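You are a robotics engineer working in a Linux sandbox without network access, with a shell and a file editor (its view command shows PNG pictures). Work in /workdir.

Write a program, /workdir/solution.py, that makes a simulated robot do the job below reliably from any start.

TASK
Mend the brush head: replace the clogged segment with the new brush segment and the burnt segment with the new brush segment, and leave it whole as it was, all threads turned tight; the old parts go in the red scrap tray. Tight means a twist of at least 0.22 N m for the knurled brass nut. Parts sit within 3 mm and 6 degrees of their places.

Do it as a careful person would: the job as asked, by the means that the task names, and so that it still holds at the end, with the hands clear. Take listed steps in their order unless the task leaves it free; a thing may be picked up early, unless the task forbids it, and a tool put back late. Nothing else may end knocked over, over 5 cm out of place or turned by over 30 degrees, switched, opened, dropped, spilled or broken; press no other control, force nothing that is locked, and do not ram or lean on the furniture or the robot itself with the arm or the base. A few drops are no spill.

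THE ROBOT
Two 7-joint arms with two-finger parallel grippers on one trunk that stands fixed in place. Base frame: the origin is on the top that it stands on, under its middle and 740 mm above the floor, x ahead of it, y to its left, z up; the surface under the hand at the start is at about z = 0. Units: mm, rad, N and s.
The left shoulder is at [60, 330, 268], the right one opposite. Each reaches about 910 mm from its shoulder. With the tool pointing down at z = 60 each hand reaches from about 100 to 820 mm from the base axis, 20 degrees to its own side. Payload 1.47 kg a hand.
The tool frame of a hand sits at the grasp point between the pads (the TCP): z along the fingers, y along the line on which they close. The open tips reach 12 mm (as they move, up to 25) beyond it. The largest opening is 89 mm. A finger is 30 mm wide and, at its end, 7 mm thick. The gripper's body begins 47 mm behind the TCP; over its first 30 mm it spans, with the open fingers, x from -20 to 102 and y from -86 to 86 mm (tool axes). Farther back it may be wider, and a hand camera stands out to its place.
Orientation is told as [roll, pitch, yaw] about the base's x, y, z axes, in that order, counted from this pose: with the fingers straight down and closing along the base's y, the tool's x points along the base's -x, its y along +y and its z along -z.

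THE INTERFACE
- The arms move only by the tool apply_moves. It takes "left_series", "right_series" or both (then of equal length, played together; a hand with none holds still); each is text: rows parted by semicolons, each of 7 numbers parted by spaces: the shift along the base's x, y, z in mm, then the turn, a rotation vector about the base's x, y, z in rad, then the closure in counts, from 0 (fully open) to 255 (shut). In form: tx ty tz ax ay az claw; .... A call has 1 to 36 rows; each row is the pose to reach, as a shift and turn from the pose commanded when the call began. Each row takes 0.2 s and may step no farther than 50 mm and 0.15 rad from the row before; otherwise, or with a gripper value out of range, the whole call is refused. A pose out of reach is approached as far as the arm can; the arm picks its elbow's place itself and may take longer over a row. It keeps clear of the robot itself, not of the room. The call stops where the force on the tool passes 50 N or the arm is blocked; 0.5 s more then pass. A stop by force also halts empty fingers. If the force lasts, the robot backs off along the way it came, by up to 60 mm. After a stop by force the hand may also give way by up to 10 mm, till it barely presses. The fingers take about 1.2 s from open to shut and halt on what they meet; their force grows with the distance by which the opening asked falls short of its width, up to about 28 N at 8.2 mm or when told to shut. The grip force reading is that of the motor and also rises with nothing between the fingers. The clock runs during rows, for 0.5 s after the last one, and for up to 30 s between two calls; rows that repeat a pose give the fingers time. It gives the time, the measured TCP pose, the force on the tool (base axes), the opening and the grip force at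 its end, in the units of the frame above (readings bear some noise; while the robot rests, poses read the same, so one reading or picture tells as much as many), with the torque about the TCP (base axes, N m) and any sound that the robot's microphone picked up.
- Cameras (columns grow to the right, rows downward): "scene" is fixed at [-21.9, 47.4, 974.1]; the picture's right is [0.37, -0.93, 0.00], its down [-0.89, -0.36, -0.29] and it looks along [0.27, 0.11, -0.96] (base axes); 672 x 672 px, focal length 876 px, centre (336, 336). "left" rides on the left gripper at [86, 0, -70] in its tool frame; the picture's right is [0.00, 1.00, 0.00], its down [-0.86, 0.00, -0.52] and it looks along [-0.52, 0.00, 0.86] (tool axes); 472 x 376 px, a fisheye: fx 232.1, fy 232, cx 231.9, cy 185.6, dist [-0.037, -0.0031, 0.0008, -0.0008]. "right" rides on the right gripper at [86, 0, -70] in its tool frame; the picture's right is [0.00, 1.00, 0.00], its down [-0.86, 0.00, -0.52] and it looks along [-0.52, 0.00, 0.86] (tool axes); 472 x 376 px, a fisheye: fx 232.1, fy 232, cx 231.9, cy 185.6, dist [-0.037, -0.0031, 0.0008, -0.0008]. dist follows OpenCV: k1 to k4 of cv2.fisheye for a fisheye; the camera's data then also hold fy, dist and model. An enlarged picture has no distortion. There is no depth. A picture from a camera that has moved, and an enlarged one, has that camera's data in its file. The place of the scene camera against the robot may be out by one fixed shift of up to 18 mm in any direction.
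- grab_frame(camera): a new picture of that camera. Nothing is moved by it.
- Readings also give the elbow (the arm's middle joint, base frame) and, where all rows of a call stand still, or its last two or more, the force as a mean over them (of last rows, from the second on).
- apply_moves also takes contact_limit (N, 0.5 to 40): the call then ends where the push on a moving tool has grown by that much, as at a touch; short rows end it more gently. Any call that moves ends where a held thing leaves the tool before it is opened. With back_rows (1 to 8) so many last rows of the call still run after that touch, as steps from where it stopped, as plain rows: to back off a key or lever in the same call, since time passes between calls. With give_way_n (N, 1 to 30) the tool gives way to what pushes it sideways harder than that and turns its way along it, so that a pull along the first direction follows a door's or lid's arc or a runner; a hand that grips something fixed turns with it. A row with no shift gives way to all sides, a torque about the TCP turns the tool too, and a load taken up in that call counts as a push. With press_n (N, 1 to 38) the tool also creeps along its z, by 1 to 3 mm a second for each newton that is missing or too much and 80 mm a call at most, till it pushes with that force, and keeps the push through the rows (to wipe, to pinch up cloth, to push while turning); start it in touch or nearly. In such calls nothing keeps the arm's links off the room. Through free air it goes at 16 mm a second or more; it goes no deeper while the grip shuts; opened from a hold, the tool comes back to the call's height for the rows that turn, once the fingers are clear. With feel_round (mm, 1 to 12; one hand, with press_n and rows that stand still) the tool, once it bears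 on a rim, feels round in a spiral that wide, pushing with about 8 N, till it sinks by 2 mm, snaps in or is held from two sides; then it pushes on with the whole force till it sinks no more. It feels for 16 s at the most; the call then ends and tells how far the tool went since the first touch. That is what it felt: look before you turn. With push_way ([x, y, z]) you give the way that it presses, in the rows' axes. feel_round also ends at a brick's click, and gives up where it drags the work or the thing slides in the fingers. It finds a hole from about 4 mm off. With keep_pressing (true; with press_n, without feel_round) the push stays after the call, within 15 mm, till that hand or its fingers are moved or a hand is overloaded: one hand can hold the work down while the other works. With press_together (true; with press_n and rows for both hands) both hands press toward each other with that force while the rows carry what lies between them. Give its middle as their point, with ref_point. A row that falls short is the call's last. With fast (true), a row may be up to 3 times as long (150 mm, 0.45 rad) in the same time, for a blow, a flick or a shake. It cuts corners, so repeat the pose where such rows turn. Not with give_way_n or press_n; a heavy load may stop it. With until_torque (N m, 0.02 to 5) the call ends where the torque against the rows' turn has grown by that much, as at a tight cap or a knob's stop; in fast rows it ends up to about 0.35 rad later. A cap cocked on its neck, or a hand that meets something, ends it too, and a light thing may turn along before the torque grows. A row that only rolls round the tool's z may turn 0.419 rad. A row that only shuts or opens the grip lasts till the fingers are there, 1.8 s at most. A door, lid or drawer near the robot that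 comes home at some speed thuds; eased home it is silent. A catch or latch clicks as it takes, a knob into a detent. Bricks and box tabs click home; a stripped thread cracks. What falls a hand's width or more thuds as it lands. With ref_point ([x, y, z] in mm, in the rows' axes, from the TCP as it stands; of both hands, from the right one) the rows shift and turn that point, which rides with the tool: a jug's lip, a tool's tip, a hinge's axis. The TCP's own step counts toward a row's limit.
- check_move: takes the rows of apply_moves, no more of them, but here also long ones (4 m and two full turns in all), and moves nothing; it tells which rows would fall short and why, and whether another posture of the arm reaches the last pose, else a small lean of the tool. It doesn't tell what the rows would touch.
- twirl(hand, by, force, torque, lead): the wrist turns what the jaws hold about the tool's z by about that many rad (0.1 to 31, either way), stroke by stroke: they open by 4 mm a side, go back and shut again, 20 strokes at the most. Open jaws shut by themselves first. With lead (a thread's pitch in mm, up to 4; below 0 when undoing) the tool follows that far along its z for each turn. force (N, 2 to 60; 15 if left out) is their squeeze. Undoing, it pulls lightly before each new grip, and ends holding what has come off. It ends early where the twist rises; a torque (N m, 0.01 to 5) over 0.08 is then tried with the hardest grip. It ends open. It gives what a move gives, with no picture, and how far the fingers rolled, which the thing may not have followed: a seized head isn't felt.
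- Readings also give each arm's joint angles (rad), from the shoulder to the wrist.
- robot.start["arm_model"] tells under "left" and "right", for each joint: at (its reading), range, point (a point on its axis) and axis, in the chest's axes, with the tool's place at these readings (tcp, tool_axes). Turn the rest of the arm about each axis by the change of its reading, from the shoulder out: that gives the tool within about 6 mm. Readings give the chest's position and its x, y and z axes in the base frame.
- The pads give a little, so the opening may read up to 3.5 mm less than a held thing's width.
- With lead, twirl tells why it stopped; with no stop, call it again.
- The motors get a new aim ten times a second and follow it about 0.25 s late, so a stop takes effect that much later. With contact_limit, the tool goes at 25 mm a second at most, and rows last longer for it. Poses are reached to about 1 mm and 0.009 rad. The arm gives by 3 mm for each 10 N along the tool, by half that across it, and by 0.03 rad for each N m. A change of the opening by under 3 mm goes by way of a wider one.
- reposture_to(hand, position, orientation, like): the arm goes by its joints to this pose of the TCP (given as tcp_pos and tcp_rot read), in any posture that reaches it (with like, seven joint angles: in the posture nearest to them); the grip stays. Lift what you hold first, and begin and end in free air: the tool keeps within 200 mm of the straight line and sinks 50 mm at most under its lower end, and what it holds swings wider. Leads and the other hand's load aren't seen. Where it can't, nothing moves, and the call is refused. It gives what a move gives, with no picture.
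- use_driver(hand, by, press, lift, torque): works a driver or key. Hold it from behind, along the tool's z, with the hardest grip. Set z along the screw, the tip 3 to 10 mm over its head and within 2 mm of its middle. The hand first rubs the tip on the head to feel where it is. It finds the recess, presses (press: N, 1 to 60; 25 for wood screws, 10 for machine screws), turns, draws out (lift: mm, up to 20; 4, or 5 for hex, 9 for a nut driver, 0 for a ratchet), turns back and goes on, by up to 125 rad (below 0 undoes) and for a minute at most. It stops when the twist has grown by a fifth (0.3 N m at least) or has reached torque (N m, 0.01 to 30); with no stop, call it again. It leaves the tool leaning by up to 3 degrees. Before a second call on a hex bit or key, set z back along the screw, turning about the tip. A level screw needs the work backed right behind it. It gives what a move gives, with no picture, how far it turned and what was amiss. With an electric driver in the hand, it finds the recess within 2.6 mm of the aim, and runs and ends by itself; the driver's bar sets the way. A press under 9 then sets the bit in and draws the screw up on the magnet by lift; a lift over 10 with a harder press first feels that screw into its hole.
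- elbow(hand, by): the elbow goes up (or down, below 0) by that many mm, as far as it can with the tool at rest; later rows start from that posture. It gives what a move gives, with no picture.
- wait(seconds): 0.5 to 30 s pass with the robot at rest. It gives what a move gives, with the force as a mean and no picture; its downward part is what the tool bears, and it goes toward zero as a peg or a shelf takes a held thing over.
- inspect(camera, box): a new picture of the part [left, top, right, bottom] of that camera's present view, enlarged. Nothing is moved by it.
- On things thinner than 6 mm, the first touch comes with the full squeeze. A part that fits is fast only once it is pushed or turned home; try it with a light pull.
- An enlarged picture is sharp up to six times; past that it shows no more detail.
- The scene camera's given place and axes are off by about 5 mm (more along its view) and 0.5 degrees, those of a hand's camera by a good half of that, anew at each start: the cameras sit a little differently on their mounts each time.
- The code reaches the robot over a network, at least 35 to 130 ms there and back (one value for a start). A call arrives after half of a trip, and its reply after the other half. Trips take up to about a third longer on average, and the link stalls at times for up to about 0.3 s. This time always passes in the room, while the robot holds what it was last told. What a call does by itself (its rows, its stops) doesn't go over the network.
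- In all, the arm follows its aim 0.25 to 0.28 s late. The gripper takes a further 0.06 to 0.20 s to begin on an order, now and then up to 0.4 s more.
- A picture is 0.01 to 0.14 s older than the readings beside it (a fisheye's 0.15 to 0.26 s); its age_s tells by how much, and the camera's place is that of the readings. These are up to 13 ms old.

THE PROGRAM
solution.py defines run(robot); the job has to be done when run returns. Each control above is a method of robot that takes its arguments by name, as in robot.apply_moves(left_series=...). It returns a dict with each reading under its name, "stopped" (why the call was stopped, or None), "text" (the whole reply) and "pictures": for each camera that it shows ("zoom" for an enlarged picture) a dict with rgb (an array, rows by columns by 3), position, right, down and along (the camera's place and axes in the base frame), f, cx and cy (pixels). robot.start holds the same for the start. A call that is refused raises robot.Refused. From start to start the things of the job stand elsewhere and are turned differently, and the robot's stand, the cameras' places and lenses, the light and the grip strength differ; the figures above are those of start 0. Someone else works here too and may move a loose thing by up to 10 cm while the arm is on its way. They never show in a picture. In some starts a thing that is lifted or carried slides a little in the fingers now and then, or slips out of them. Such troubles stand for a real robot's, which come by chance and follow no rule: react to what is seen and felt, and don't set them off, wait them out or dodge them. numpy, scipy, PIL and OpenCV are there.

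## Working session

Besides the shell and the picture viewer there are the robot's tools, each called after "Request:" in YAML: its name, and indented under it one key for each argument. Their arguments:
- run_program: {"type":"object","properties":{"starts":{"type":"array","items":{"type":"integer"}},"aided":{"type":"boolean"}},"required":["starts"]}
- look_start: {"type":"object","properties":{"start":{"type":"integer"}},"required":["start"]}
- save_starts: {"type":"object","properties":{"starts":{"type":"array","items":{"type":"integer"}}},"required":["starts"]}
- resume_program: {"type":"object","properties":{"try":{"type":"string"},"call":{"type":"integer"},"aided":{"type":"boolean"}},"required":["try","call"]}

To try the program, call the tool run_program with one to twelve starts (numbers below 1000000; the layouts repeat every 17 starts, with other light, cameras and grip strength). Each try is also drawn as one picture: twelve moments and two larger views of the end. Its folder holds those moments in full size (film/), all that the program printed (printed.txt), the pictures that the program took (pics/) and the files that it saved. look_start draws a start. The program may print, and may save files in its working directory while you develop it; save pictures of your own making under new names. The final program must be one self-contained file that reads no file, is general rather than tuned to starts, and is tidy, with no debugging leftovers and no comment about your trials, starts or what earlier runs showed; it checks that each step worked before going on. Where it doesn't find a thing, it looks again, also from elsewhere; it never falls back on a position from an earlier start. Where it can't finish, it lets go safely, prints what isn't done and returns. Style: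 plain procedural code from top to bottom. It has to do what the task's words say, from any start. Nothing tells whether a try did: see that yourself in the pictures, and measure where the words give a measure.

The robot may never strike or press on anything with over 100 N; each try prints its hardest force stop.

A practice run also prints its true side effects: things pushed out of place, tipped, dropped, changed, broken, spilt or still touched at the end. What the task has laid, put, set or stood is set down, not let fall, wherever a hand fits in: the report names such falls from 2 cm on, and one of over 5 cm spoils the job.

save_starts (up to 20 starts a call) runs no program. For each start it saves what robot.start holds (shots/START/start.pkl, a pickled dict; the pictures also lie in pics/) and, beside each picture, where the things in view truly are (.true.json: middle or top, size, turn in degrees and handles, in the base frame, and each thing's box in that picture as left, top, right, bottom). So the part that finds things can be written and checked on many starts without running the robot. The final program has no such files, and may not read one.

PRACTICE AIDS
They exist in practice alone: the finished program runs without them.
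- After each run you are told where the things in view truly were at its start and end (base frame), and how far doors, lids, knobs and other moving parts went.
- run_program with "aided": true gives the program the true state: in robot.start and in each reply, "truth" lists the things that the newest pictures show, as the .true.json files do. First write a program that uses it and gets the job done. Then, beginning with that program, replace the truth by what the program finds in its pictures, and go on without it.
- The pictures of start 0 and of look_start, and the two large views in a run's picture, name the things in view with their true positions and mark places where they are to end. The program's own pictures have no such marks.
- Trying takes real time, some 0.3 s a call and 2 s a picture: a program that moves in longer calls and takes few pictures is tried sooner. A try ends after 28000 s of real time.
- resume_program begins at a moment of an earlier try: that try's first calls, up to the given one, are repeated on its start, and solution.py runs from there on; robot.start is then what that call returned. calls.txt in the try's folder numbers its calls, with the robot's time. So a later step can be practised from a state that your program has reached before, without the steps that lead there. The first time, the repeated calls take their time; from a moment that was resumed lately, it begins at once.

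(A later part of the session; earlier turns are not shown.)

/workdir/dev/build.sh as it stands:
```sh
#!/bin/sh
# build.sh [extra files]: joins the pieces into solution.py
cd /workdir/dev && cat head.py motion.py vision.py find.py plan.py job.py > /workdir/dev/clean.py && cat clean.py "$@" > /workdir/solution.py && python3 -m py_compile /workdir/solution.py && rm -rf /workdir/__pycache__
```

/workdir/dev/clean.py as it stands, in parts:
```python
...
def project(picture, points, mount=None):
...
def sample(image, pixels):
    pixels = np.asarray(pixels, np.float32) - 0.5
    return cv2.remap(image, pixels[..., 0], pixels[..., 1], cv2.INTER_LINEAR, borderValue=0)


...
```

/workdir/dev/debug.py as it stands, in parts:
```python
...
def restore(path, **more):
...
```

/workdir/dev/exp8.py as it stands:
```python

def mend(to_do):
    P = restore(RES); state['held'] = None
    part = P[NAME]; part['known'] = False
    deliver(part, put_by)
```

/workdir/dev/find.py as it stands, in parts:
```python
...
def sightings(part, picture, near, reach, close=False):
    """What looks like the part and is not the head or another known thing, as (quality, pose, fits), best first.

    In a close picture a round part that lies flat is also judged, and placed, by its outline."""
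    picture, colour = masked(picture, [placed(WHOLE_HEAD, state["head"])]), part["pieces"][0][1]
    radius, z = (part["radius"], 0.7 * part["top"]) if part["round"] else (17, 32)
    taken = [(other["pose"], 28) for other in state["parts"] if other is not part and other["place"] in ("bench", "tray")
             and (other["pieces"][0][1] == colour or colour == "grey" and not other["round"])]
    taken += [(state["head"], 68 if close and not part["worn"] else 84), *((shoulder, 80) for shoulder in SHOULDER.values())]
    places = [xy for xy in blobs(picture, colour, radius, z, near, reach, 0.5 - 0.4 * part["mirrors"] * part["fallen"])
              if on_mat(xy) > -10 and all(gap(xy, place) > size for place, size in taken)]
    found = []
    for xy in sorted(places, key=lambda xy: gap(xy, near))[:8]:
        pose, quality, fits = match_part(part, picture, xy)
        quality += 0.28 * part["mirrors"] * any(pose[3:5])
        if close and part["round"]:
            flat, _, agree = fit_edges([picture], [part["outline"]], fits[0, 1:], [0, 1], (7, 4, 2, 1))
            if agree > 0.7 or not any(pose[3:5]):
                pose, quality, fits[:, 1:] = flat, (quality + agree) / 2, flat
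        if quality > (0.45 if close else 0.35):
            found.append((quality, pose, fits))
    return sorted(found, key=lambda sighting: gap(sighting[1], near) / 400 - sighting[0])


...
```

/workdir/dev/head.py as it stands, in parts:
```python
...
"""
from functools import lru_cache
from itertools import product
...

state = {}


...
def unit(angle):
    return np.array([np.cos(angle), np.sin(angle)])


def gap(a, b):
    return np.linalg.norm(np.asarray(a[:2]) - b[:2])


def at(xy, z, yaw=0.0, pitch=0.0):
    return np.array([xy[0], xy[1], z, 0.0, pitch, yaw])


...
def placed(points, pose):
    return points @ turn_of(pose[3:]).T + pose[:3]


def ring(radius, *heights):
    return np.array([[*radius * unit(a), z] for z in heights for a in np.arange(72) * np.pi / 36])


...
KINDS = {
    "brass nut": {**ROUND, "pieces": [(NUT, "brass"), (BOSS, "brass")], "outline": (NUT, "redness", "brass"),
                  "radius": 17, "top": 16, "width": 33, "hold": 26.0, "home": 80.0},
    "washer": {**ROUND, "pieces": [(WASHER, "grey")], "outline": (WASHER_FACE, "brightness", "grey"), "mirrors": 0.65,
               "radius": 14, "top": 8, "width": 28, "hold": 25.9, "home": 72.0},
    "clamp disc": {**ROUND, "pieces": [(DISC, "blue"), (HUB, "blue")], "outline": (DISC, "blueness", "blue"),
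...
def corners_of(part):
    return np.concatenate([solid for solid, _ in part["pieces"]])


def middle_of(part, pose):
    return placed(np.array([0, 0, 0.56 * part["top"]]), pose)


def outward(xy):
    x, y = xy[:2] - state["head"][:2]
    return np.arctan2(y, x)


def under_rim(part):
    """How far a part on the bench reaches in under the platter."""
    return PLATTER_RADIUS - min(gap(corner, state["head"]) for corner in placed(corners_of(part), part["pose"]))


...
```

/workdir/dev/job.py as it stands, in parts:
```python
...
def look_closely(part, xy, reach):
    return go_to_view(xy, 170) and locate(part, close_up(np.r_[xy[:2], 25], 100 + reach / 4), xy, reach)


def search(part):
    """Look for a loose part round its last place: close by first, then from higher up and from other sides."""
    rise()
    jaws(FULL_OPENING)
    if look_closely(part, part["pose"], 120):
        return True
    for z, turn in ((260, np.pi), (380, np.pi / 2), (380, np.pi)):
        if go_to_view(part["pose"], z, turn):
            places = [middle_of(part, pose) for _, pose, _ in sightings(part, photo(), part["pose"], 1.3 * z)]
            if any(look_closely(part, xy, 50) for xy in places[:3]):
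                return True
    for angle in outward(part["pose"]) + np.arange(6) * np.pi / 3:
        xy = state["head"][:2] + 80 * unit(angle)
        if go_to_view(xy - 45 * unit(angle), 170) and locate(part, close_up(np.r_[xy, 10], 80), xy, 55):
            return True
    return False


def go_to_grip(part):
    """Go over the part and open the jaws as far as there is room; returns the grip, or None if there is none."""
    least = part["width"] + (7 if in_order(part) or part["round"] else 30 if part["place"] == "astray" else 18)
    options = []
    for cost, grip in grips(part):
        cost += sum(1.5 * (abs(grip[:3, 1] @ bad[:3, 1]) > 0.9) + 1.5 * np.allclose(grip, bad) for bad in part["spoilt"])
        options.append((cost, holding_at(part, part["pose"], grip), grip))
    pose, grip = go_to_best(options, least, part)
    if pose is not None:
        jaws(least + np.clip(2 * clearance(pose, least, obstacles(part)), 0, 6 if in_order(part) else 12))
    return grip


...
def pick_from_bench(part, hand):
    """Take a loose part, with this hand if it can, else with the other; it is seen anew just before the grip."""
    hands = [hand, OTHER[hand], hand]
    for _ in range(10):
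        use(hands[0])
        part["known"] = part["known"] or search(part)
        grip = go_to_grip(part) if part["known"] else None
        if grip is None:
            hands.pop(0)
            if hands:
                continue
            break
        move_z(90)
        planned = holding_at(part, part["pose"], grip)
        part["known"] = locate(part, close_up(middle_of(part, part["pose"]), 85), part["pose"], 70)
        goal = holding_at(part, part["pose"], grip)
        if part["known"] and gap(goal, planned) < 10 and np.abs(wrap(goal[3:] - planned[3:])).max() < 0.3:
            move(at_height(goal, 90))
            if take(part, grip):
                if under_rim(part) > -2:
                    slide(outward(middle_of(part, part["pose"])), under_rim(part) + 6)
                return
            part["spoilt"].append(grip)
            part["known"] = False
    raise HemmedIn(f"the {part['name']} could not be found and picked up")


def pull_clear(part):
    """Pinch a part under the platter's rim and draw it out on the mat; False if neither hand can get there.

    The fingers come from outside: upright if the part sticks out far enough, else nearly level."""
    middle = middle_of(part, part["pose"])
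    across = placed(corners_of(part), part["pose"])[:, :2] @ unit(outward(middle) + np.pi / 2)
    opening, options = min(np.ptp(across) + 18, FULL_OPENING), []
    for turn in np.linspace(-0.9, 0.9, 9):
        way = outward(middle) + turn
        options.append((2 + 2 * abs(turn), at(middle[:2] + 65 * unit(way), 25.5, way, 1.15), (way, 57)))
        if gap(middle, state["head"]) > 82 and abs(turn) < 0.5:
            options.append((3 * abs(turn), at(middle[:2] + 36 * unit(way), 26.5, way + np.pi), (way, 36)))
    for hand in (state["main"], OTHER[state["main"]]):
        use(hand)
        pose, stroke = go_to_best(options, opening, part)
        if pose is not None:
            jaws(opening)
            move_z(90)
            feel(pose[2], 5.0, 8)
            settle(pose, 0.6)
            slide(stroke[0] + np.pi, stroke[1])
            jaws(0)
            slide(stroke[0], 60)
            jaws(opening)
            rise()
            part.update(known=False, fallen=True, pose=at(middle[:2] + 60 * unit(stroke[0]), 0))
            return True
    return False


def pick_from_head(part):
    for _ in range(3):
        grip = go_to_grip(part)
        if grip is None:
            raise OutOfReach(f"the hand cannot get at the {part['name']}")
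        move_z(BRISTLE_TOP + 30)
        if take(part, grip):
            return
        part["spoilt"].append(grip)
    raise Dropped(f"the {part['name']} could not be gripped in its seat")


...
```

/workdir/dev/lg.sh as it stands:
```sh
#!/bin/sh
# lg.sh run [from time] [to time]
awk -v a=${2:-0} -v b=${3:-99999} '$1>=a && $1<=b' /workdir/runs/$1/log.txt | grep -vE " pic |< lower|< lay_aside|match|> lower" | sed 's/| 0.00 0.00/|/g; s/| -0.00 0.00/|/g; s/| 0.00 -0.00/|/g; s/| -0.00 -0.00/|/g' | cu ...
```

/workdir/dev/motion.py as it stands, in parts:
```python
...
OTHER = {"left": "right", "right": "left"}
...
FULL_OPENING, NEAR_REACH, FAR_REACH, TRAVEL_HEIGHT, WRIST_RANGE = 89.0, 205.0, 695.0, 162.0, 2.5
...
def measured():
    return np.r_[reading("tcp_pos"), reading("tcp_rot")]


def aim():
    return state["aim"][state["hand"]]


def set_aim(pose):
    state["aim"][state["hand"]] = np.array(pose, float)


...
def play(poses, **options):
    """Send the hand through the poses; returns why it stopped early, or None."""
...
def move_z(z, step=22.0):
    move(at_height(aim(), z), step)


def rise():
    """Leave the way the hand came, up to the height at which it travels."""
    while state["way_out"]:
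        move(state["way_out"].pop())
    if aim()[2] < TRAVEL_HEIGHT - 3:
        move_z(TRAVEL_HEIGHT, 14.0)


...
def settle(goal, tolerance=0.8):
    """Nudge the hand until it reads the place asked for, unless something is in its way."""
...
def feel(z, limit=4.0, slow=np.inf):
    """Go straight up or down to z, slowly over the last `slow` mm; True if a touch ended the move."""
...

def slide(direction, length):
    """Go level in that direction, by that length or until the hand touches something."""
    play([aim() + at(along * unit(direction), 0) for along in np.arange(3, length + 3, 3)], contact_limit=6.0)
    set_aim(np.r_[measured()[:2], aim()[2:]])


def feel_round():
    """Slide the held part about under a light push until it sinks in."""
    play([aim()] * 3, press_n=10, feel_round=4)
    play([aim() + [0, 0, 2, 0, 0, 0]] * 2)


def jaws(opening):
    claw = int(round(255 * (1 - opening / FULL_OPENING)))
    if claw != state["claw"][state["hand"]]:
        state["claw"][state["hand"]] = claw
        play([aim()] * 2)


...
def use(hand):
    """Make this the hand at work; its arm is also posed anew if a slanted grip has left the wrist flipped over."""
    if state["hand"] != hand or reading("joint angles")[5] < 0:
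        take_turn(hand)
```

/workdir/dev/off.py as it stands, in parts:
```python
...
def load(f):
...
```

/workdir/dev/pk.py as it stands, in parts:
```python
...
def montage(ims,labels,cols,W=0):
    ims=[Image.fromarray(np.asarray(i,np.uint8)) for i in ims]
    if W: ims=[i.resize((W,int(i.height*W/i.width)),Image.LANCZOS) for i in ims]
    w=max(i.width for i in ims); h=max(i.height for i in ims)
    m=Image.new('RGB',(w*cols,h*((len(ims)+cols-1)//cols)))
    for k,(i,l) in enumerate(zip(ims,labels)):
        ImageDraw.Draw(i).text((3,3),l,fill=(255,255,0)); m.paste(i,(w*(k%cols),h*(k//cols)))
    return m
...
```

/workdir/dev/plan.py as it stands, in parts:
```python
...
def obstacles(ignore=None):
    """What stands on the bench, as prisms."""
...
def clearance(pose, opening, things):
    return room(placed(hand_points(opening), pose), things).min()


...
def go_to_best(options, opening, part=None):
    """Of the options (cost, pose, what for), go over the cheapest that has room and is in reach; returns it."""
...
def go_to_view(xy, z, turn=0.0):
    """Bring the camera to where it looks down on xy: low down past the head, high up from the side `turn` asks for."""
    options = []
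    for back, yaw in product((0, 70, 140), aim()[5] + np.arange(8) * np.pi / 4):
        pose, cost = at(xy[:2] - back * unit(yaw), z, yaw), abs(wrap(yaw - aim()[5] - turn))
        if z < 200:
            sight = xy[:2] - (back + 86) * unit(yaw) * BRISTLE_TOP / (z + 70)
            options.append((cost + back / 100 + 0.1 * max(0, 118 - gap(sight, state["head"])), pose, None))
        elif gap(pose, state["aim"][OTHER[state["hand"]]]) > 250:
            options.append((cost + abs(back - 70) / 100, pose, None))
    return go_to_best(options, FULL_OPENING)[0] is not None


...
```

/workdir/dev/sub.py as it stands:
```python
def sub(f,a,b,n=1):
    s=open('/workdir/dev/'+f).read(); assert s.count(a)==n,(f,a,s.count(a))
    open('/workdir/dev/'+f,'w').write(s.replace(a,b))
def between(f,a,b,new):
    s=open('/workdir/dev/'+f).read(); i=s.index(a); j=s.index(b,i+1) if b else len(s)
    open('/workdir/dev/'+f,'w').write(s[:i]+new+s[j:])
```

```bash
cd /workdir; W=170 dev/lg.sh 042_start6005 0 720 | grep -v "check_move\|take_turn" | head -60; ls runs/042_start6005/*.pkl | xargs -n1 basename | tr '\n' ' '; cat dev/pk.py; python3 dev/pk.py pics/a.png 4 $(ls runs/042_start6005/*.pkl | head -8)
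```

```text
  564 > pick_from_bench brass nut left
  564  > search brass nut
  567   go_to_best 24 -> [374.2 246.2 170.0 | -2.71] wrist 0.7 span 325
  567   fit_edges redness [435.2 169.2 0.0 | 0.00] -> [435.8 170.8 0.0 | 0.00] agree 0.50 
  567   locate brass nut True [435.8 170.8 0.0 | 0.00] TRUE-err [-1.2, -0.2] z8.0 dyaw 45.0
  567  < search True
  567  go_to_best 80 -> None 
  574  go_to_best 80 -> None 
  581  go_to_best 80 -> None 
  581 ! pick_from_bench HemmedIn the brass nut could not be found and picked up
  581 > clear_way brass nut
  581  > pull_clear brass nut
  590   go_to_best 14 -> [464.2 192.9 26.5 | 3.80] wrist 1.0 span 427
  597   feel 26.50 5.00 8 -> False z 26.70 F [0.0, -0.8, 0.6] op 52.10
  600   slide 3.80 36 -> [458.6 189.1 26.1 | -2.48] r 111.50 F [0.2, 0.3, -0.3] op 52.10
  601   REPLY apply_moves {'contact_limit': 6.0} stopped= stopped in row 3 (left hand): the held thing left the tool; the commanded pose is now the measured one | 
  602   slide 0.66 60 -> [461.0 192.0 25.6 | -2.48] r 115.24 F [-0.3, -0.5, 0.0] op 0.20
  608  < pull_clear True
  608 < clear_way True
  608 > pick_from_bench brass nut left
  608  > search brass nut
  611   go_to_best 24 -> [483.1 207.7 170.0 | 3.80] wrist 0.9 span 440
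  611   fit_edges redness [434.2 169.3 0.0 | 0.00] -> [435.0 169.2 0.0 | 0.00] agree 0.46 
  611   locate brass nut True [444.2 182.4 17.0 | 1.57 0.00 5.76] TRUE-err [10.2, 13.4] z8.0 dyaw 18.0
  611  < search True
  614  go_to_best 11 -> [445.2 184.2 29.0 | -2.09] wrist 1.4 span 412
  618  fit_edges redness [434.1 169.2 0.0 | 0.00] -> [434.2 170.1 0.0 | 0.00] agree 0.45 
  618  locate brass nut True [434.2 170.1 0.0 | 0.00] TRUE-err [0.2, 1.1] z8.0 dyaw 48.0
  620  go_to_best 80 -> None 
  628  go_to_best 80 -> None 
  634  go_to_best 80 -> None 
  634 ! pick_from_bench HemmedIn the brass nut could not be found and picked up
  634 > clear_way brass nut
  634  > pull_clear brass nut
  644   go_to_best 14 -> [462.3 192.6 26.5 | 3.82] wrist 1.0 span 425
  651   feel 26.50 5.00 8 -> False z 27.50 F [0.0, 0.1, 0.2] op 51.70
  659   slide 3.82 36 -> [458.3 188.8 25.9 | -2.46] r 111.09 F [0.9, -0.1, 0.3] op 51.70
  661   REPLY apply_moves {'contact_limit': 6.0} stopped= stopped in row 3 (left hand): the held thing left the tool; the commanded pose is now the measured one | 
  662   slide 0.68 60 -> [460.9 191.8 25.7 | -2.46] r 115.02 F [-0.3, 0.4, 0.0] op 0.00
  667  < pull_clear True
  667 < clear_way True
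  667 > pick_from_bench brass nut left
  667  > search brass nut
  670   go_to_best 24 -> [481.0 207.7 170.0 | 3.82] wrist 1.0 span 438
  670   fit_edges redness [434.7 169.0 0.0 | 0.00] -> [435.0 169.2 0.0 | 0.00] agree 0.46 
  670   locate brass nut True [445.8 181.9 17.0 | 1.57 0.00 5.63] TRUE-err [10.8, 12.9] z8.0 dyaw 12.5
  670  < search True
  670  go_to_best 11 -> None 
  678  go_to_best 11 -> None 
  684  go_to_best 11 -> None 
  684 ! pick_from_bench HemmedIn the brass nut could not be found and picked up
  684 > clear_way brass nut
  684  > pull_clear brass nut
  690   go_to_best 14 -> [414.1 234.2 25.5 | 0.00 1.15 1.99] wrist -0.9 span 367
  697   feel 25.50 5.00 8 -> False z 25.60 F [0.6, 0.4, -0.3] op 52.90
  701   slide 5.13 57 -> [427.6 202.5 24.7 | -0.02 1.15 1.97] r 111.19 F [2.1, 0.5, -2.8] op 52.30
  707   slide 1.99 60 -> [402.0 257.6 25.5 | -0.00 1.15 1.98] r 162.45 F [0.3, 0.6, 1.1] op 0.20
  713  < pull_clear True
  713 < clear_way True
  713 > pick_from_bench brass nut left
s001_look_closely.pkl s002_look_closely.pkl s003_pick_from_bench.pkl s004_look_closely.pkl s005_look_closely.pkl s006_search.pkl s007_look_closely.pkl s008_search.pkl s009_search.pkl s010_look_closely.pkl s011_look_closely.pkl s012_look_closely.pkl s013_look_closely.pkl s014_search.pkl s015_look_closely.pkl import sys,pickle,glob,os,numpy as np
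from PIL import Image, ImageDraw
def montage(ims,labels,cols,W=0):
    ims=[Image.fromarray(np.asarray(i,np.uint8)) for i in ims]
    if W: ims=[i.resize((W,int(i.height*W/i.width)),Image.LANCZOS) for i in ims]
    w=max(i.width for i in ims); h=max(i.height for i in ims)
    m=Image.new('RGB',(w*cols,h*((len(ims)+cols-1)//cols)))
    for k,(i,l) in enumerate(zip(ims,labels)):
        ImageDraw.Draw(i).text((3,3),l,fill=(255,255,0)); m.paste(i,(w*(k%cols),h*(k//cols)))
    return m
if __name__=='__main__':
    out,cols=sys.argv[1],int(sys.argv[2]); fs=sys.argv[3:]
    montage([pickle.load(open(f,'rb'))['pic']['rgb'] for f in fs],[f.split('/')[-2][:3]+' '+os.path.basename(f)[:-4] for f in fs],cols,int(os.environ.get('W',0))).save(out)
```

View /workdir/pics/a.png

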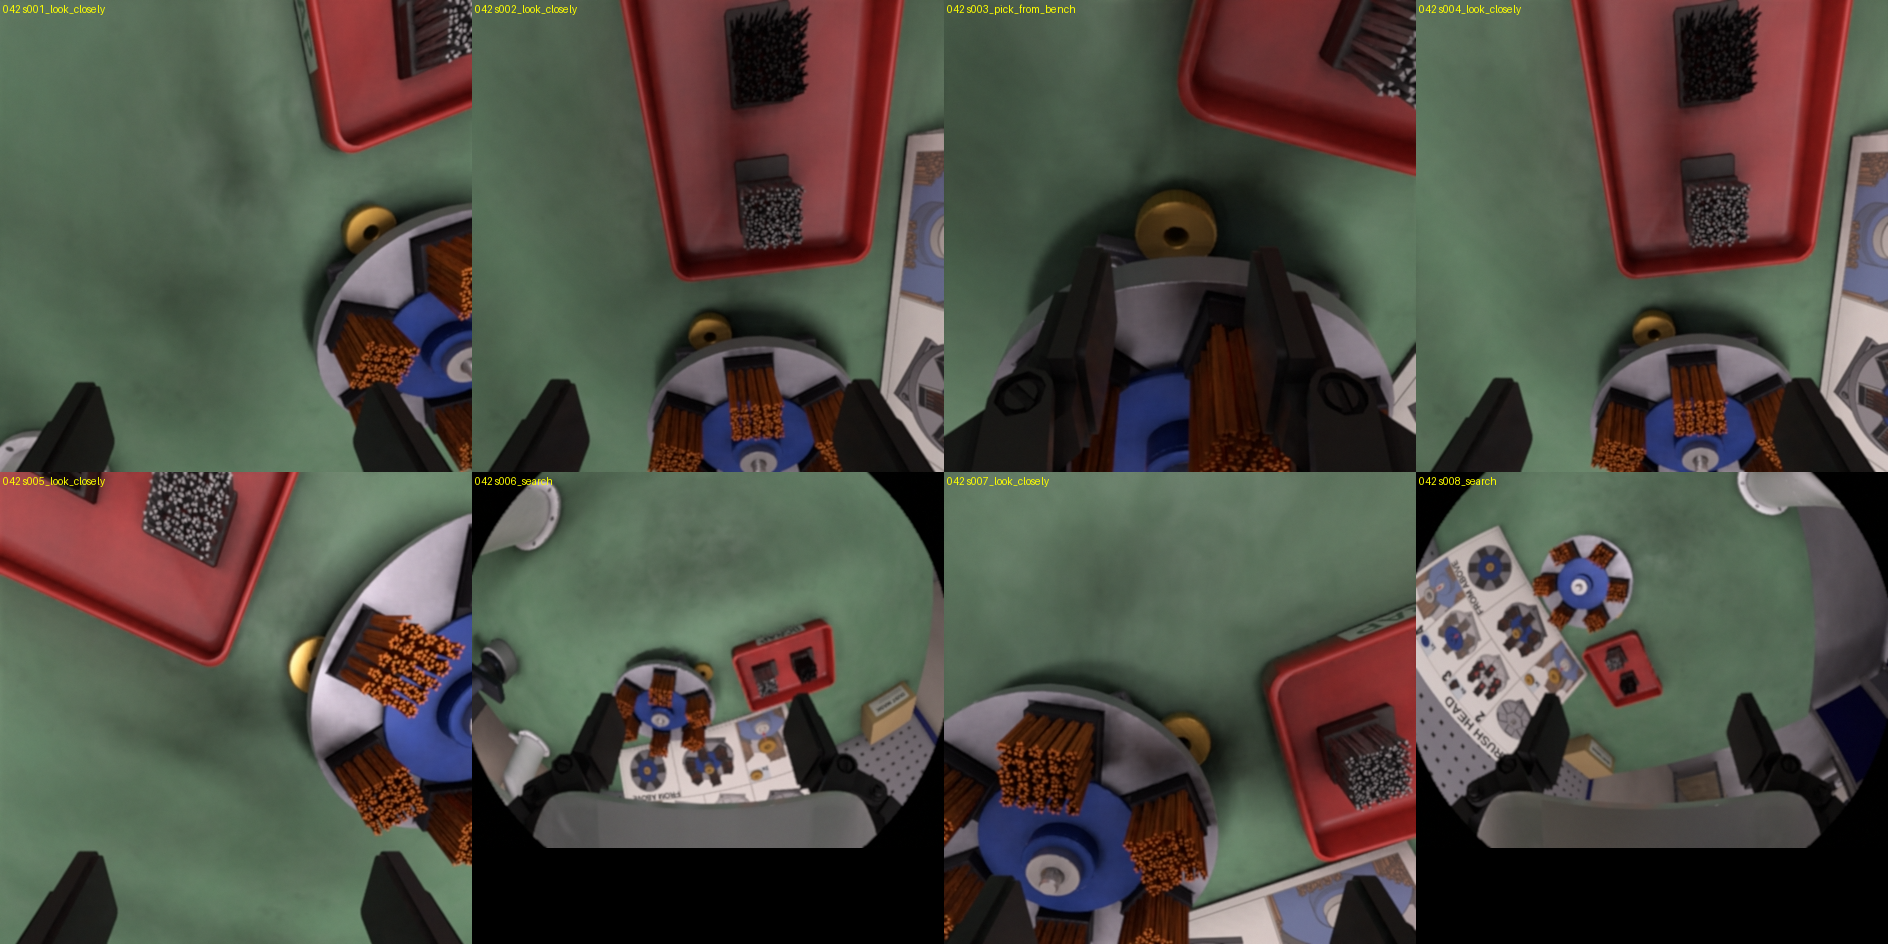

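```bash
cd /workdir/dev; python3 - <<'E'
from sub import *
between('job.py','def pull_clear(part):','def pick_from_head','''def pull_clear(part):
    """Pinch a part under the platter's rim and draw it out on the mat; False if neither hand can get there.

    The fingers slide in from outside, leaning as far as leaves their tips below the part's top, or nearly level."""
    middle, corners = middle_of(part, part["pose"]), placed(corners_of(part), part["pose"])
    opening = min(np.ptp(corners[:, :2] @ unit(outward(middle) + np.pi / 2)) + 16, FULL_OPENING)
    top, options = corners[:, 2].max(), []
    lean = min((top - 4.5) / 30, 0.4)
    for turn, back in product((0, -0.15, 0.15, -0.4, 0.4, -0.7, 0.7), range(20, 75, 6)):
        way = outward(middle) + turn
        start = middle[:2] + back * unit(way)
        options.append((2 + 2 * abs(turn) + back / 50, at(start, 25.3, way, 1.15), (way, back - 8)))
        if gap(middle, state["head"]) + top > 87 and abs(turn) < 0.2:
            options.append((5 * abs(turn) + back / 50, at(start, 26 + 8.5 * lean, way + np.pi, -lean), (way, back - 5)))
    for hand in (state["main"], OTHER[state["main"]]):
        use(hand)
        pose, stroke = go_to_best(options, opening, part)
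        if pose is not None:
            way, depth = stroke
            jaws(opening)
            move_z(90)
            if not feel(pose[2], 5.0, 8):
                settle(pose, 0.6)
                slide(way + np.pi, depth)
                jaws(0)
                slide(way, 55)
                jaws(opening)
            rise()
            part.update(known=False, fallen=True, scores=0.0)
            return True
    return False


''')
between('job.py','    for angle in outward(part["pose"]) + np.arange(6)','\n\ndef go_to_grip','''    angles = outward(part["pose"]) + np.arange(6) * np.pi / 3
    return any(look_closely(part, state["head"][:2] + 80 * unit(angle), 55) for angle in angles)
''')
sub('plan.py','''    options = []
    for back, yaw in product((0, 70, 140)''','''    options, berth = [], 118 + 1.6 * np.clip(115 - gap(xy, state["head"]), 0, 35)
    for back, yaw in product((0, 70, 140)''')
sub('plan.py','0.1 * max(0, 118 - gap(sight','0.1 * max(0, berth - gap(sight')
sub('find.py','''            if agree > 0.7 or not any(pose[3:5]):''','''            agree /= max(sample(picture["maps"]["seen"], project(picture, placed(ring(radius + 2, z), flat))[None]).mean(), 0.5)
            if agree > 0.7 or not any(pose[3:5]):''')
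sub('head.py','from functools import lru_cache','import warnings\nfrom functools import lru_cache')
sub('head.py','state = {}\n','warnings.filterwarnings("ignore", "Gimbal lock")\nstate = {}\n')
E
./build.sh debug.py exp8.py expa.py; cat t3.py; timeout 560 python3 t3.py '0[23][0689]' | tail -3
```

```text
# offline regression of locate on saved pictures
exec(open('/workdir/dev/off.py').read())
from multiprocessing import Pool
def one(f):
    d=pickle.load(open(f,'rb'))
    if 'state' not in d or d['pic'].get('model')=='fisheye' and 'scrap' not in f: return []
    state.update(d['state']); p=load(f); out=[]
    for q in state['parts']: q.update(KINDS[q['name']])
    for part in state['parts']:
        if part['place'] not in ('bench',): continue
        key={'brass nut':'nut','washer':'washer','clamp disc':'disc','good segment':'brush segment'}.get(part['name'],part['name'])
        if gap(part['pose'],d['pose'])>(25 if 'pick' in f else 145) or ('pick' not in f and part['known']): continue
        T=[t for t in tr(p,key) if t['centre'][2]<45 and gap(t['centre'],part['pose'])<110]
        t=min(T,key=lambda t:gap(t['centre'],part['pose'])) if T else None
        part['scores']=0.0; near=part['pose']
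        ok=locate(part,p,near,70 if 'pick' in f else 120)
        c=placed((corners_of(part).min(0)+corners_of(part).max(0))/2,part['pose'])
        out.append((f.split('/')[-2]+'/'+f.split('/')[-1][:9],part['name'],ok,None if t is None else np.round(c-t['centre'],1) if ok else np.array(t['centre'])))
    return out
fs=[f for run in sorted(glob.glob(R+sys.argv[1]+'*')) for f in sorted(glob.glob(run+'/s*.pkl')) if any(t in f for t in ('search','look_closely','pick_from_bench'))]
with Pool(2) as P: res=[x for r in P.map(one,fs) for x in r]
good=[r for r in res if (r[2] and r[3] is not None and np.abs(r[3]).max()<3.5) or (not r[2] and r[3] is None)]
print(len(good),'of',len(res))
for n in KINDS:
    e=np.array([r[3] for r in good if r[1]==n and r[2]])
    if len(e): print(n,len(e),'rms',np.sqrt((e**2).mean(0)))
for r in res:
    if not any(r is g for g in good): print(*r)
036_start6010/s014_look good segment True [ 3.6 -8.   0.5]
036_start6011/s008_look clogged segment True [-0.8 -0.6 -6. ]
036_start6011/s009_pick clogged segment True [-3.2 -3.3 -6. ]
```

Request:
resume_program:
  try: "036_start6005"
  call: 299
  aided: true

```text
start 6005: the program ran to its end; ended at 657 s after 53 calls; force stops 0; side effects: none; picture: runs/043_start6005/film.png
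truly, at the start (base frame, mm): brush segment middle [269.0, 170.0, 26.0], turned -28.0 degrees; brush segment middle [415.0, 38.0, 72.0], turned -75.0 degrees; brush segment middle [457.0, 80.0, 72.0], turned -15.0 degrees; brush segment middle [442.0, 138.0, 72.0], turned 45.0 degrees; brush segment middle [289.0, -157.0, 26.0], turned 42.0 degrees; brush segment middle [342.0, 111.0, 72.0], turned 165.0 degrees; clamp disc middle [400.0, 95.0, 63.0], turned -135.0 degrees; steel washer middle [400.0, 95.0, 76.0], turned -135.0 degrees; knurled brass nut middle [400.0, 95.0, 88.0], turned -135.0 degrees; clogged segment middle [357.0, 53.0, 72.0], turned -135.0 degrees; burnt segment middle [384.0, 153.0, 72.0], turned 105.0 degrees; red scrap tray top [569.0, 237.0, 4.0], turned -135.0 degrees; leaflet middle [555.0, -61.0, 133.0], turned -131.0 degrees; scrap tray middle [569.0, 237.0, 18.0], turned -135.0 degrees
truly, at the end (base frame, mm): brush segment middle [357.0, 53.0, 72.0], turned -135.0 degrees; brush segment middle [415.0, 38.0, 72.0], turned -75.0 degrees; brush segment middle [458.0, 80.0, 72.0], turned -15.0 degrees; brush segment middle [442.0, 138.0, 72.0], turned 45.0 degrees; brush segment middle [384.0, 154.0, 72.0], turned 105.0 degrees; brush segment middle [341.0, 111.0, 72.0], turned 165.0 degrees; clamp disc middle [400.0, 95.0, 63.0], turned -102.0 degrees; steel washer middle [399.0, 95.0, 76.0], turned -160.0 degrees; knurled brass nut middle [373.0, 246.0, 8.0], turned -44.0 degrees; clogged segment middle [543.0, 209.0, 30.0], turned -134.0 degrees; burnt segment middle [593.0, 259.0, 30.0], turned -135.0 degrees; red scrap tray top [570.0, 236.0, 4.0], turned -135.0 degrees; scrap tray middle [570.0, 236.0, 18.0], turned -135.0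 degrees; leaflet middle [555.0, -61.0, 133.0], turned -131.0 degrees
Making room, as the brass nut could not be found and picked up.
sim time 657
```

```bash
cd /workdir; W=170 dev/lg.sh 043_start6005 580 720 | grep -v "check_move\|take_turn" | head -24; cd dev; timeout 560 python3 t3.py '0[23][0689]' > /tmp/t3.txt; head -7 /tmp/t3.txt; grep -c . /tmp/t3.txt; grep "washer\|nut" /tmp/t3.txt | tail -n +3 | head -40; cat > expa.py <<'E'
RES, NAME = '036_start6007/s031', 'brass nut'
E
./build.sh debug.py exp8.py expa.py
```

```text
  580  go_to_best 80 -> None 
  580 ! pick_from_bench HemmedIn the brass nut could not be found and picked up
  580 > clear_way brass nut
  580  > pull_clear brass nut
  585   go_to_best 100 -> [418.4 242.8 25.3 | 0.00 1.15 1.81] wrist -1.1 span 369
  593   feel 25.30 5.00 8 -> False z 24.40 F [-0.5, -0.7, 0.3] op 49.90
  598   slide 4.95 66 -> [429.9 198.0 24.9 | -0.00 1.15 1.81] r 107.50 F [2.2, 0.8, -0.1] op 49.60
  604   slide 1.81 55 -> [417.0 252.6 26.9 | -0.00 1.15 1.81] r 158.50 F [-0.6, 0.8, -1.0] op 30.20
  608  < pull_clear True
  608 < clear_way True
  608 > pick_from_bench brass nut left
  608  > search brass nut
  617   go_to_best 24 -> [572.1 203.9 170.0 | 3.38] wrist 0.5 span 527
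  617   fit_edges redness [423.9 224.1 0.0 | 0.00] -> [423.6 224.7 0.0 | 0.00] agree 0.76 
  617   locate brass nut True [423.6 224.7 0.0 | 0.00] TRUE-err [-0.4, -0.3] z8.0 dyaw 44.0
  617  < search True
  620  go_to_best 80 -> [423.6 224.7 26.0 | -2.36] wrist 1.1 span 379
  624  fit_edges redness [423.4 225.4 0.0 | 0.00] -> [423.8 225.6 0.0 | 0.00] agree 1.00 
  624  locate brass nut True [423.8 225.6 0.0 | 0.00] TRUE-err [-0.2, 0.6] z8.0 dyaw 44.0
  629  feel 26.50 5.00 8 -> False z 26.40 F [0.5, 0.0, 0.3] op 45.70
  637  close_on brass nut True op 33.90 [424.1 225.1 26.3 | -2.35] wrist 1.07
  637 > lay_aside brass nut left
  642  go_to_best 96 -> [374.5 247.2 26.0 | -2.36] wrist 1.0 span 325
  648   feel 1.00 4.00 41 -> True z 26.10 F [-0.4, -0.5, -0.5] op 33.90
697 of 811
brass nut 69 rms [0.86 0.62 0.48]
washer 210 rms [0.74 0.68 0.42]
clamp disc 64 rms [0.8  0.99 0.41]
good segment 310 rms [1.15 1.06 0.5 ]
clogged segment 7 rms [1.8  2.33 1.2 ]
burnt segment 6 rms [0.9  2.03 0.92]
121
028_start5001/s031_sear washer True None
028_start5004/s009_sear washer True [62.7  6.9 -9. ]
028_start5008/s026_pick washer True None
028_start5010/s009_sear washer True None
028_start5012/s027_pick washer True None
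029_start5017/s049_look washer True [ 0.8 -6.7  1. ]
030_start5001/s015_look washer True None
030_start5004/s030_pick washer True None
030_start5011/s038_pick washer True None
030_start5016/s015_look washer True None
030_start5016/s019_look washer True None
030_start5017/s009_look washer True None
030_start5017/s013_look washer True None
030_start5017/s021_look washer True None
030_start5021/s009_look washer True None
030_start5022/s041_pick washer True None
030_start5022/s047_look brass nut True None
030_start5022/s054_pick brass nut True None
030_start5022/s075_pick brass nut True None
030_start5022/s085_pick brass nut True [ 2.8 -1.5  5.7]
030_start5022/s092_pick washer True None
030_start5022/s096_look washer True None
030_start5022/s097_pick washer True None
030_start5022/s099_pick brass nut True None
036_start6003/s010_pick brass nut True [ 1.6 -0.6  7. ]
036_start6005/s027_look brass nut False [437. 171.   8.]
036_start6007/s033_look brass nut True None
036_start6007/s039_look brass nut True None
```

Request:
resume_program:
  try: "036_start6007"
  call: 313
  aided: true

```text
start 6007: the program ran to its end; ended at 664 s after 58 calls; force stops 0; side effects: none; picture: runs/044_start6007/film.png
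truly, at the start (base frame, mm): brush segment middle [274.0, -38.0, 26.0], turned -159.0 degrees; brush segment middle [380.0, 2.0, 72.0], turned -75.0 degrees; brush segment middle [422.0, 45.0, 72.0], turned -15.0 degrees; brush segment middle [406.0, 103.0, 72.0], turned 45.0 degrees; brush segment middle [216.0, -95.0, 26.0], turned 103.0 degrees; brush segment middle [306.0, 76.0, 72.0], turned 165.0 degrees; clamp disc middle [364.0, 60.0, 63.0], turned -135.0 degrees; steel washer middle [364.0, 60.0, 76.0], turned -135.0 degrees; knurled brass nut middle [364.0, 60.0, 88.0], turned -135.0 degrees; clogged segment middle [322.0, 18.0, 72.0], turned -135.0 degrees; burnt segment middle [349.0, 118.0, 72.0], turned 105.0 degrees; red scrap tray top [534.0, 202.0, 4.0], turned -135.0 degrees; leaflet middle [534.0, -127.0, 133.0], turned -135.0 degrees; scrap tray middle [534.0, 202.0, 18.0], turned -135.0 degrees
truly, at the end (base frame, mm): brush segment middle [322.0, 17.0, 72.0], turned -135.0 degrees; brush segment middle [380.0, 2.0, 72.0], turned -75.0 degrees; brush segment middle [422.0, 45.0, 72.0], turned -15.0 degrees; brush segment middle [406.0, 103.0, 72.0], turned 45.0 degrees; brush segment middle [349.0, 118.0, 72.0], turned 105.0 degrees; brush segment middle [306.0, 76.0, 72.0], turned 165.0 degrees; clamp disc middle [364.0, 60.0, 63.0], turned -116.0 degrees; steel washer middle [364.0, 61.0, 76.0], turned 174.0 degrees; knurled brass nut middle [339.0, 212.0, 8.0], turned 68.0 degrees; clogged segment middle [535.0, 199.0, 30.0], turned -138.0 degrees; burnt segment middle [588.0, 246.0, 26.0], turned 42.0 degrees; red scrap tray top [567.0, 225.0, 4.0], turned -139.0 degrees; scrap tray middle [567.0, 225.0, 18.0], turned -139.0 degrees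; leaflet middle [534.0, -127.0, 133.0], turned -135.0 degrees
Making room, as the brass nut could not be found and picked up.
sim time 664
```

```bash
cd /workdir; W=170 dev/lg.sh 044_start6007 580 720 | grep -v "check_move\|take_turn" | head -30; grep find_tray runs/036_start6007/log.txt | cut -c1-150; cd dev; cat off.py | head -12; mkdir -p /tmp/new; cp find.py /tmp/new/; cp bak3/find.py find.py; ./build.sh;  timeout 560 python3 t3.py '0[23][0689]' > /tmp/t3old.txt; cp /tmp/new/find.py .; diff <(cut -d' ' -f1-4 /tmp/t3old.txt) <(cut -d' ' -f1-4 /tmp/t3.txt)
```

```text
  580   go_to_best 24 -> [561.3 147.0 170.0 | 3.45] wrist 0.7 span 534
  580   fit_edges redness [428.5 104.0 0.0 | 0.00] -> [429.1 104.8 0.0 | 0.00] agree 0.48 
  580   locate brass nut True [443.4 113.1 17.0 | 1.57 0.00 5.37] TRUE-err [14.4, 10.1] z13.0 dyaw -105.5
  580  < search True
  580  go_to_best 11 -> None 
  587  go_to_best 11 -> None 
  593  go_to_best 11 -> None 
  593 ! pick_from_bench HemmedIn the brass nut could not be found and picked up
  593 > clear_way brass nut
  593  > pull_clear brass nut
  603   go_to_best 100 -> [455.8 124.8 29.4 | 0.00 -0.40 3.86] wrist 1.2 span 446
  610   feel 29.40 5.00 8 -> False z 29.50 F [0.3, 0.4, -0.6] op 50.60
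  614   slide 3.86 21 -> [446.9 117.5 29.5 | 0.00 -0.40 -2.43] r 100.81 F [0.1, 1.2, 0.2] op 50.60
  620   slide 0.72 55 -> [490.4 154.8 29.4 | 0.00 -0.40 -2.42] r 157.89 F [-1.0, 0.8, -0.8] op 32.60
  624  < pull_clear True
  624 < clear_way True
  624 > pick_from_bench brass nut left
  624  > search brass nut
  629   go_to_best 24 -> [496.0 159.3 170.0 | 3.86] wrist 1.1 span 468
  629   fit_edges redness [474.4 142.6 0.0 | 0.00] -> [474.4 142.2 0.0 | 0.00] agree 0.87 
  629   fit_edges redness [474.4 142.2 16.0 | 3.14 0.00 0.00] -> [472.6 140.8 16.0 | 3.14 0.00 0.00] agree 0.65 
  629   locate brass nut True [472.6 140.8 16.0 | 3.14 0.00 0.00] TRUE-err [-1.4, 0.8] z8.0 dyaw -52.0
  629  < search True
  631  go_to_best 96 -> [476.8 145.0 29.0 | -2.36] wrist 1.2 span 456
  634  fit_edges redness [476.1 143.3 0.0 | 0.00] -> [475.3 142.7 0.0 | 0.00] agree 0.60 
  634  fit_edges redness [475.3 142.7 16.0 | 3.14 0.00 0.00] -> [473.2 141.0 16.0 | 3.14 0.00 0.00] agree 0.78 
  634  locate brass nut True [473.2 141.0 16.0 | 3.14 0.00 0.00] TRUE-err [-0.8, 1.0] z8.0 dyaw -52.0
  639  feel 29.54 5.00 8 -> False z 29.70 F [-0.2, -0.6, -0.8] op 39.80
  644  close_on brass nut True op 33.50 [477.5 145.5 29.0 | -2.36] wrist 1.20
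  644 > lay_aside brass nut left
   39  find_tray [531.1 199.3 0.0 | 0.00 0.00 0.79] TRUE-err [-2.9, -2.7] z18.0 dyaw -180.0
  232   find_tray [529.6 198.8 0.0 | 0.00 0.00 0.79] TRUE-err [-4.4, -3.2] z18.0 dyaw -180.0
  352   find_tray [532.6 200.8 0.0 | 0.00 0.00 0.79] TRUE-err [-3.4, -1.2] z18.0 dyaw -179.0
import sys,glob,pickle,time
sys.path.insert(0,'/workdir/dev')
from pk import montage
exec(open('/workdir/dev/clean.py').read())
state.update(empty=[],way_out=[],mount={'left':np.zeros(6),'right':np.zeros(6)},parts=[],held=None)
np.set_printoptions(precision=2,suppress=True,linewidth=160)
R='/workdir/runs/'
def load(f):
    d=pickle.load(open(f,'rb')); h=d['hand'] if d['pic']['rgb'].shape[0]!=672 else None
    state['reply']={f'{h}_tcp_pos':d['pose'][:3],f'{h}_tcp_rot':d['pose'][3:],f'{h}_opening':d['op']}
    if 'mount' in d: state['mount']=d['mount']
    if d.get('head') is not None: state['head']=d['head']
1c1
< 704 of 811
---
> 697 of 811
4c4
< clamp disc 63 rms
---
> clamp disc 64 rms
19d18
< 026_start51/s042_pick clamp disc False
27c26
< 028_start5004/s009_sear washer False [235.
---
> 028_start5004/s009_sear washer True [62.7
32a32
> 028_start5010/s009_sear washer True None
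67a68
> 030_start5016/s015_look washer True None
69a71
> 030_start5017/s009_look washer True None
70a73,74
> 030_start5017/s013_look washer True None
> 030_start5017/s021_look washer True None
72a77
> 030_start5021/s009_look washer True None
106a112,113
> 036_start6007/s033_look brass nut True
> 036_start6007/s039_look brass nut True
```

```bash
cd /workdir/dev; python3 - <<'E'
from sub import *
between('job.py','def pull_clear(part):','def pick_from_head','''def pinches(part, opening):
    """Ways to slide the fingers in round a part under the platter's rim, as (cost, where to start, how far to go).

    They lean as far as leaves their tips below the part's top; a washer that is too far in needs them nearly level."""
    middle, top = middle_of(part, part["pose"]), placed(corners_of(part), part["pose"])[:, 2].max()
    others = [thing for thing in obstacles(part) if gap(thing[0], state["head"]) > 80]
    styles = [(1.5, 25.3, 0.0, 1.15, turn) for turn in (0, -0.25, 0.25, -0.5, 0.5, -0.75, 0.75)]
    if gap(middle, state["head"]) + top > 87:
        lean = min((top - 4.5) / 30, 0.4)
        styles += [(0.0, 26 + 8.5 * lean, np.pi, -lean, turn) for turn in (0, -0.15, 0.15)]
    options = []
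    for (cost, z, side, pitch, turn), back in product(styles, range(22, 70, 8)):
        way = outward(middle) + turn
        start, end = (at(middle[:2] + along * unit(way), z, way + side, pitch) for along in (back, 6))
        if all(clearance(pose, opening, others) > 2 for pose in np.linspace(start, end, 5)):
            options.append((cost + 2 * abs(turn) - back / 50, start, end))
    return options


def pull_clear(part):
    """Draw a part out from under the platter's rim; False if neither hand can get there."""
    across = placed(corners_of(part), part["pose"])[:, :2] @ unit(outward(part["pose"]) + np.pi / 2)
    opening = min(np.ptp(across) + 16, FULL_OPENING)
    for hand in (state["main"], OTHER[state["main"]]):
        use(hand)
        start, end = go_to_best(pinches(part, opening), opening, part)
        if start is not None:
            jaws(opening)
            move_z(90)
            if not feel(start[2], 5.0, 8):
                settle(start, 0.6)
                slide(end)
                jaws(0)
                slide(start)
                jaws(opening)
            rise()
            part.update(known=False, fallen=True, scores=0.0)
            return True
    return False


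''')
sub('job.py','''slide(outward(middle_of(part, part["pose"])), under_rim(part) + 6)''','''slide(aim()[:2] + (under_rim(part) + 5) * unit(outward(part["pose"])))''')
between('motion.py','def slide(','def feel_round','''def slide(xy):
    """Go level to xy, or until the hand touches something."""
    poses = np.linspace(aim(), np.r_[xy[:2], aim()[2:]], 2 + int(gap(xy, aim()) / 3))
    play(poses[1:], contact_limit=6.0)
    set_aim(np.r_[measured()[:2], aim()[2:]])


''')
E
./build.sh; cat > t9.py <<'E'
exec(open('/workdir/dev/off.py').read())
ims,labs=[],[]
for n in sys.argv[2:]:
    f=glob.glob(R+n+'*')[0]; d=pickle.load(open(f,'rb')); state.update(d['state']); p=load(f)
    for q in state['parts']: q.update(KINDS[q['name']])
    part=next(q for q in state['parts'] if q['name']==sys.argv[1] and q['place']=='bench')
    im=p['rgb'].copy()
    for q,pose,_ in sightings(part,p,part['pose'],120,True):
        print(n,round(q,2),pose,'r',round(gap(pose,state['head'])))
        for s,_ in part['pieces']: cv2.polylines(im,[cv2.convexHull(project(p,placed(s,pose)).astype(np.int32))],True,(255,255,0),1)
    ims.append(im); labs.append(n)
montage(ims,labs,4,400).save('/workdir/pics/a.png')
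E
python3 t9.py washer 030_start5016/s015 030_start5021/s009 028_start5004/s009 028_start5010/s009 030_start5017/s009 030_start5017/s013 030_start5017/s021 029_start5017/s049
```

```text
030_start5016/s015 0.68 [418.17  41.4   14.     1.57   0.     2.75] r 90
030_start5021/s009 0.57 [297.04  61.88   0.     0.     0.     0.  ] r 67
030_start5021/s009 0.45 [297.01  61.92   0.     0.     0.     0.  ] r 67
028_start5004/s009 0.49 [297.7   60.92   0.     0.     0.     0.  ] r 67
028_start5010/s009 0.47 [ 362.85 -208.86   14.      1.57    0.      0.  ] r 79
030_start5017/s009 0.48 [406.45  50.27  14.     1.57   0.     2.49] r 86
030_start5017/s013 0.49 [434.45  58.54   0.     0.     0.     0.  ] r 73
030_start5017/s013 0.55 [486.32  73.58   0.     0.     0.     0.  ] r 77
030_start5017/s021 0.58 [434.68  64.88   0.     0.     0.     0.  ] r 66
029_start5017/s049 0.6 [350.83  -4.22  14.     1.57   0.     1.7 ] r 160
029_start5017/s049 0.51 [434.48  58.48   0.     0.     0.     0.  ] r 73
```

View /workdir/pics/a.png

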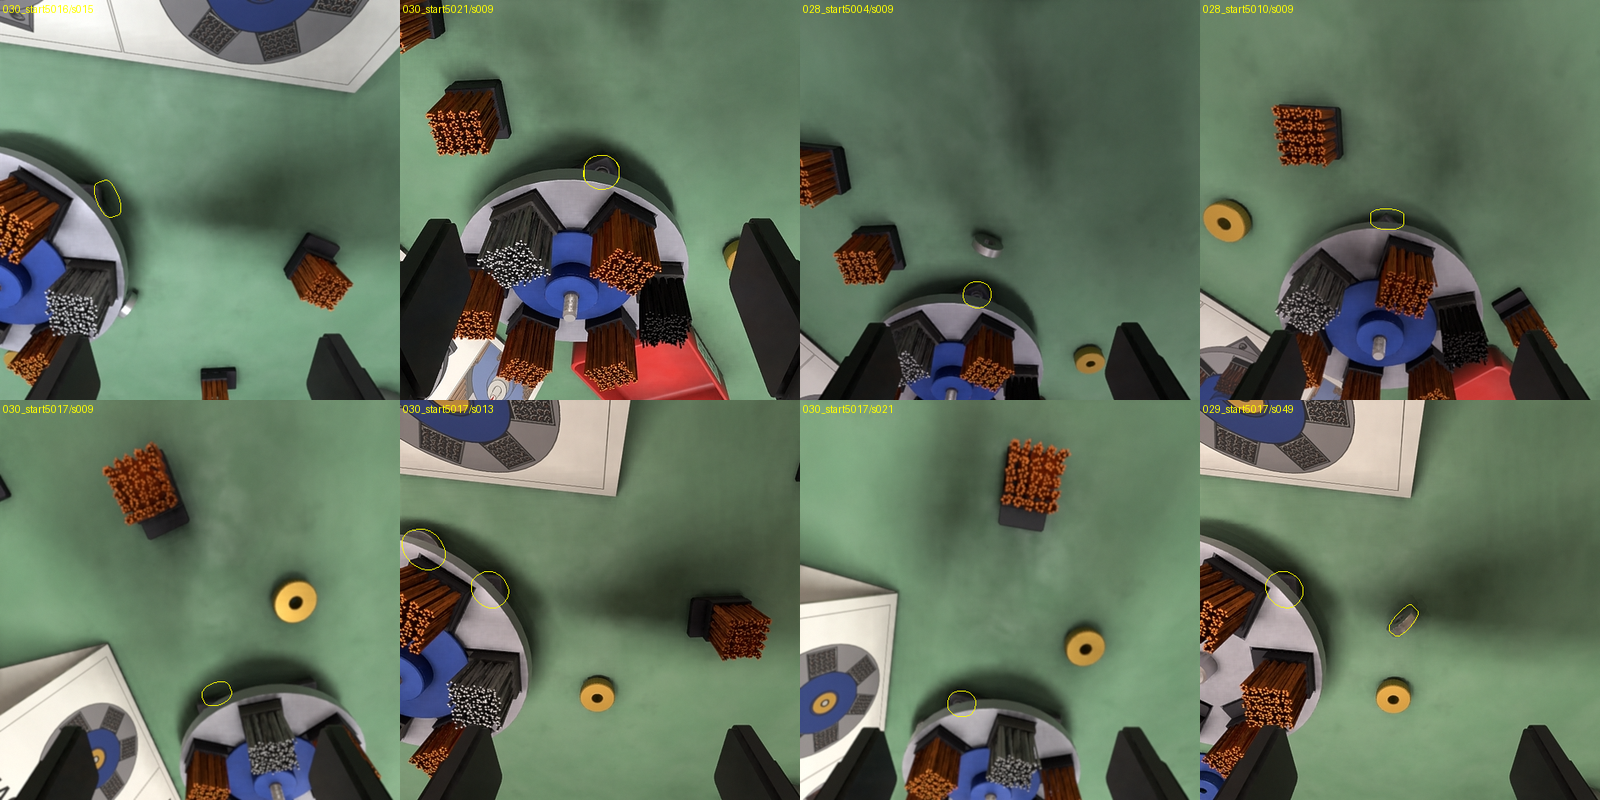

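```bash
cd /workdir; grep " 3[56][0-9]\.[0-9] s" runs/030_start5017/calls.txt | tr '\n' ';'; cd dev; cat > exp9.py <<'E'

def mend(to_do):
    P = restore('030_start5017/s029'); state['held'] = None; state.setdefault('way_out', [])
    for q in state['parts']: q.setdefault('spoilt', [])
    part = P['washer']; part['known'] = False; jaws(89)
    print(state['head'], [(q['name'], q['place']) for q in state['parts']])
    for angle in np.arange(6) * np.pi / 3:
        look_closely(part, state['head'][:2] + 80 * unit(angle), 55)
E
./build.sh debug.py exp9.py
```

```text
178 354.8 s apply_moves;179 354.9 s inspect;180 356.7 s check_move;181 360.1 s apply_moves;182 360.2 s inspect;183 360.4 s check_move;184 368.3 s apply_moves;
```

Request:
resume_program:
  try: "030_start5017"
  call: 182
  aided: true

```text
start 5017: the program ran to its end; ended at 405 s after 25 calls; force stops 0; side effects: none; picture: runs/045_start5017/film.png
truly, at the start (base frame, mm): brush segment middle [347.0, -187.0, 26.0], turned -130.0 degrees; brush segment middle [450.0, 73.0, 72.0], turned -75.0 degrees; brush segment middle [493.0, 115.0, 72.0], turned -15.0 degrees; brush segment middle [477.0, 173.0, 72.0], turned 45.0 degrees; brush segment middle [296.0, -70.0, 26.0], turned -127.0 degrees; brush segment middle [377.0, 146.0, 72.0], turned 165.0 degrees; clamp disc middle [435.0, 131.0, 63.0], turned -135.0 degrees; steel washer middle [435.0, 131.0, 76.0], turned -135.0 degrees; knurled brass nut middle [435.0, 131.0, 88.0], turned -135.0 degrees; clogged segment middle [393.0, 88.0, 72.0], turned -135.0 degrees; burnt segment middle [419.0, 189.0, 72.0], turned 105.0 degrees; red scrap tray top [517.0, 247.0, 4.0], turned -49.0 degrees; leaflet middle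 [636.0, 25.0, 133.0], turned -135.0 degrees; scrap tray middle [517.0, 247.0, 18.0], turned -49.0 degrees; thread paste tin middle [293.0, -392.0, 35.0], turned -140.0 degrees
truly, at the end (base frame, mm): brush segment middle [347.0, -187.0, 26.0], turned -130.0 degrees; brush segment middle [450.0, 73.0, 72.0], turned -75.0 degrees; brush segment middle [493.0, 115.0, 72.0], turned -15.0 degrees; brush segment middle [477.0, 173.0, 72.0], turned 45.0 degrees; brush segment middle [296.0, -70.0, 26.0], turned -127.0 degrees; brush segment middle [377.0, 146.0, 72.0], turned 165.0 degrees; clamp disc middle [347.0, 339.0, 9.0], turned -104.0 degrees; steel washer middle [486.0, 77.0, 4.0], turned -13.0 degrees; knurled brass nut middle [300.0, 59.0, 8.0], turned -148.0 degrees; clogged segment middle [393.0, 88.0, 72.0], turned -135.0 degrees; burnt segment middle [419.0, 189.0, 72.0], turned 105.0 degrees; red scrap tray top [517.0, 247.0, 4.0], turned -49.0 degrees; leaflet middle [636.0, 25.0, 133.0], turned -134.0 degrees; scrap tray middle [517.0, 247.0, 18.0], turned -49.0 degrees
[ 4.35226774e+02  1.31180417e+02  0.00000000e+00  0.00000000e+00
  0.00000000e+00 -2.58888321e-01] [('good segment', 'bench'), ('good segment', 'bench'), ('good segment', 'head'), ('good segment', 'head'), ('burnt segment', 'head'), ('good segment', 'head'), ('clogged segment', 'head'), ('good segment', 'head'), ('brass nut', 'bench'), ('washer', 'bench'), ('clamp disc', 'bench')]
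sim time 405
```

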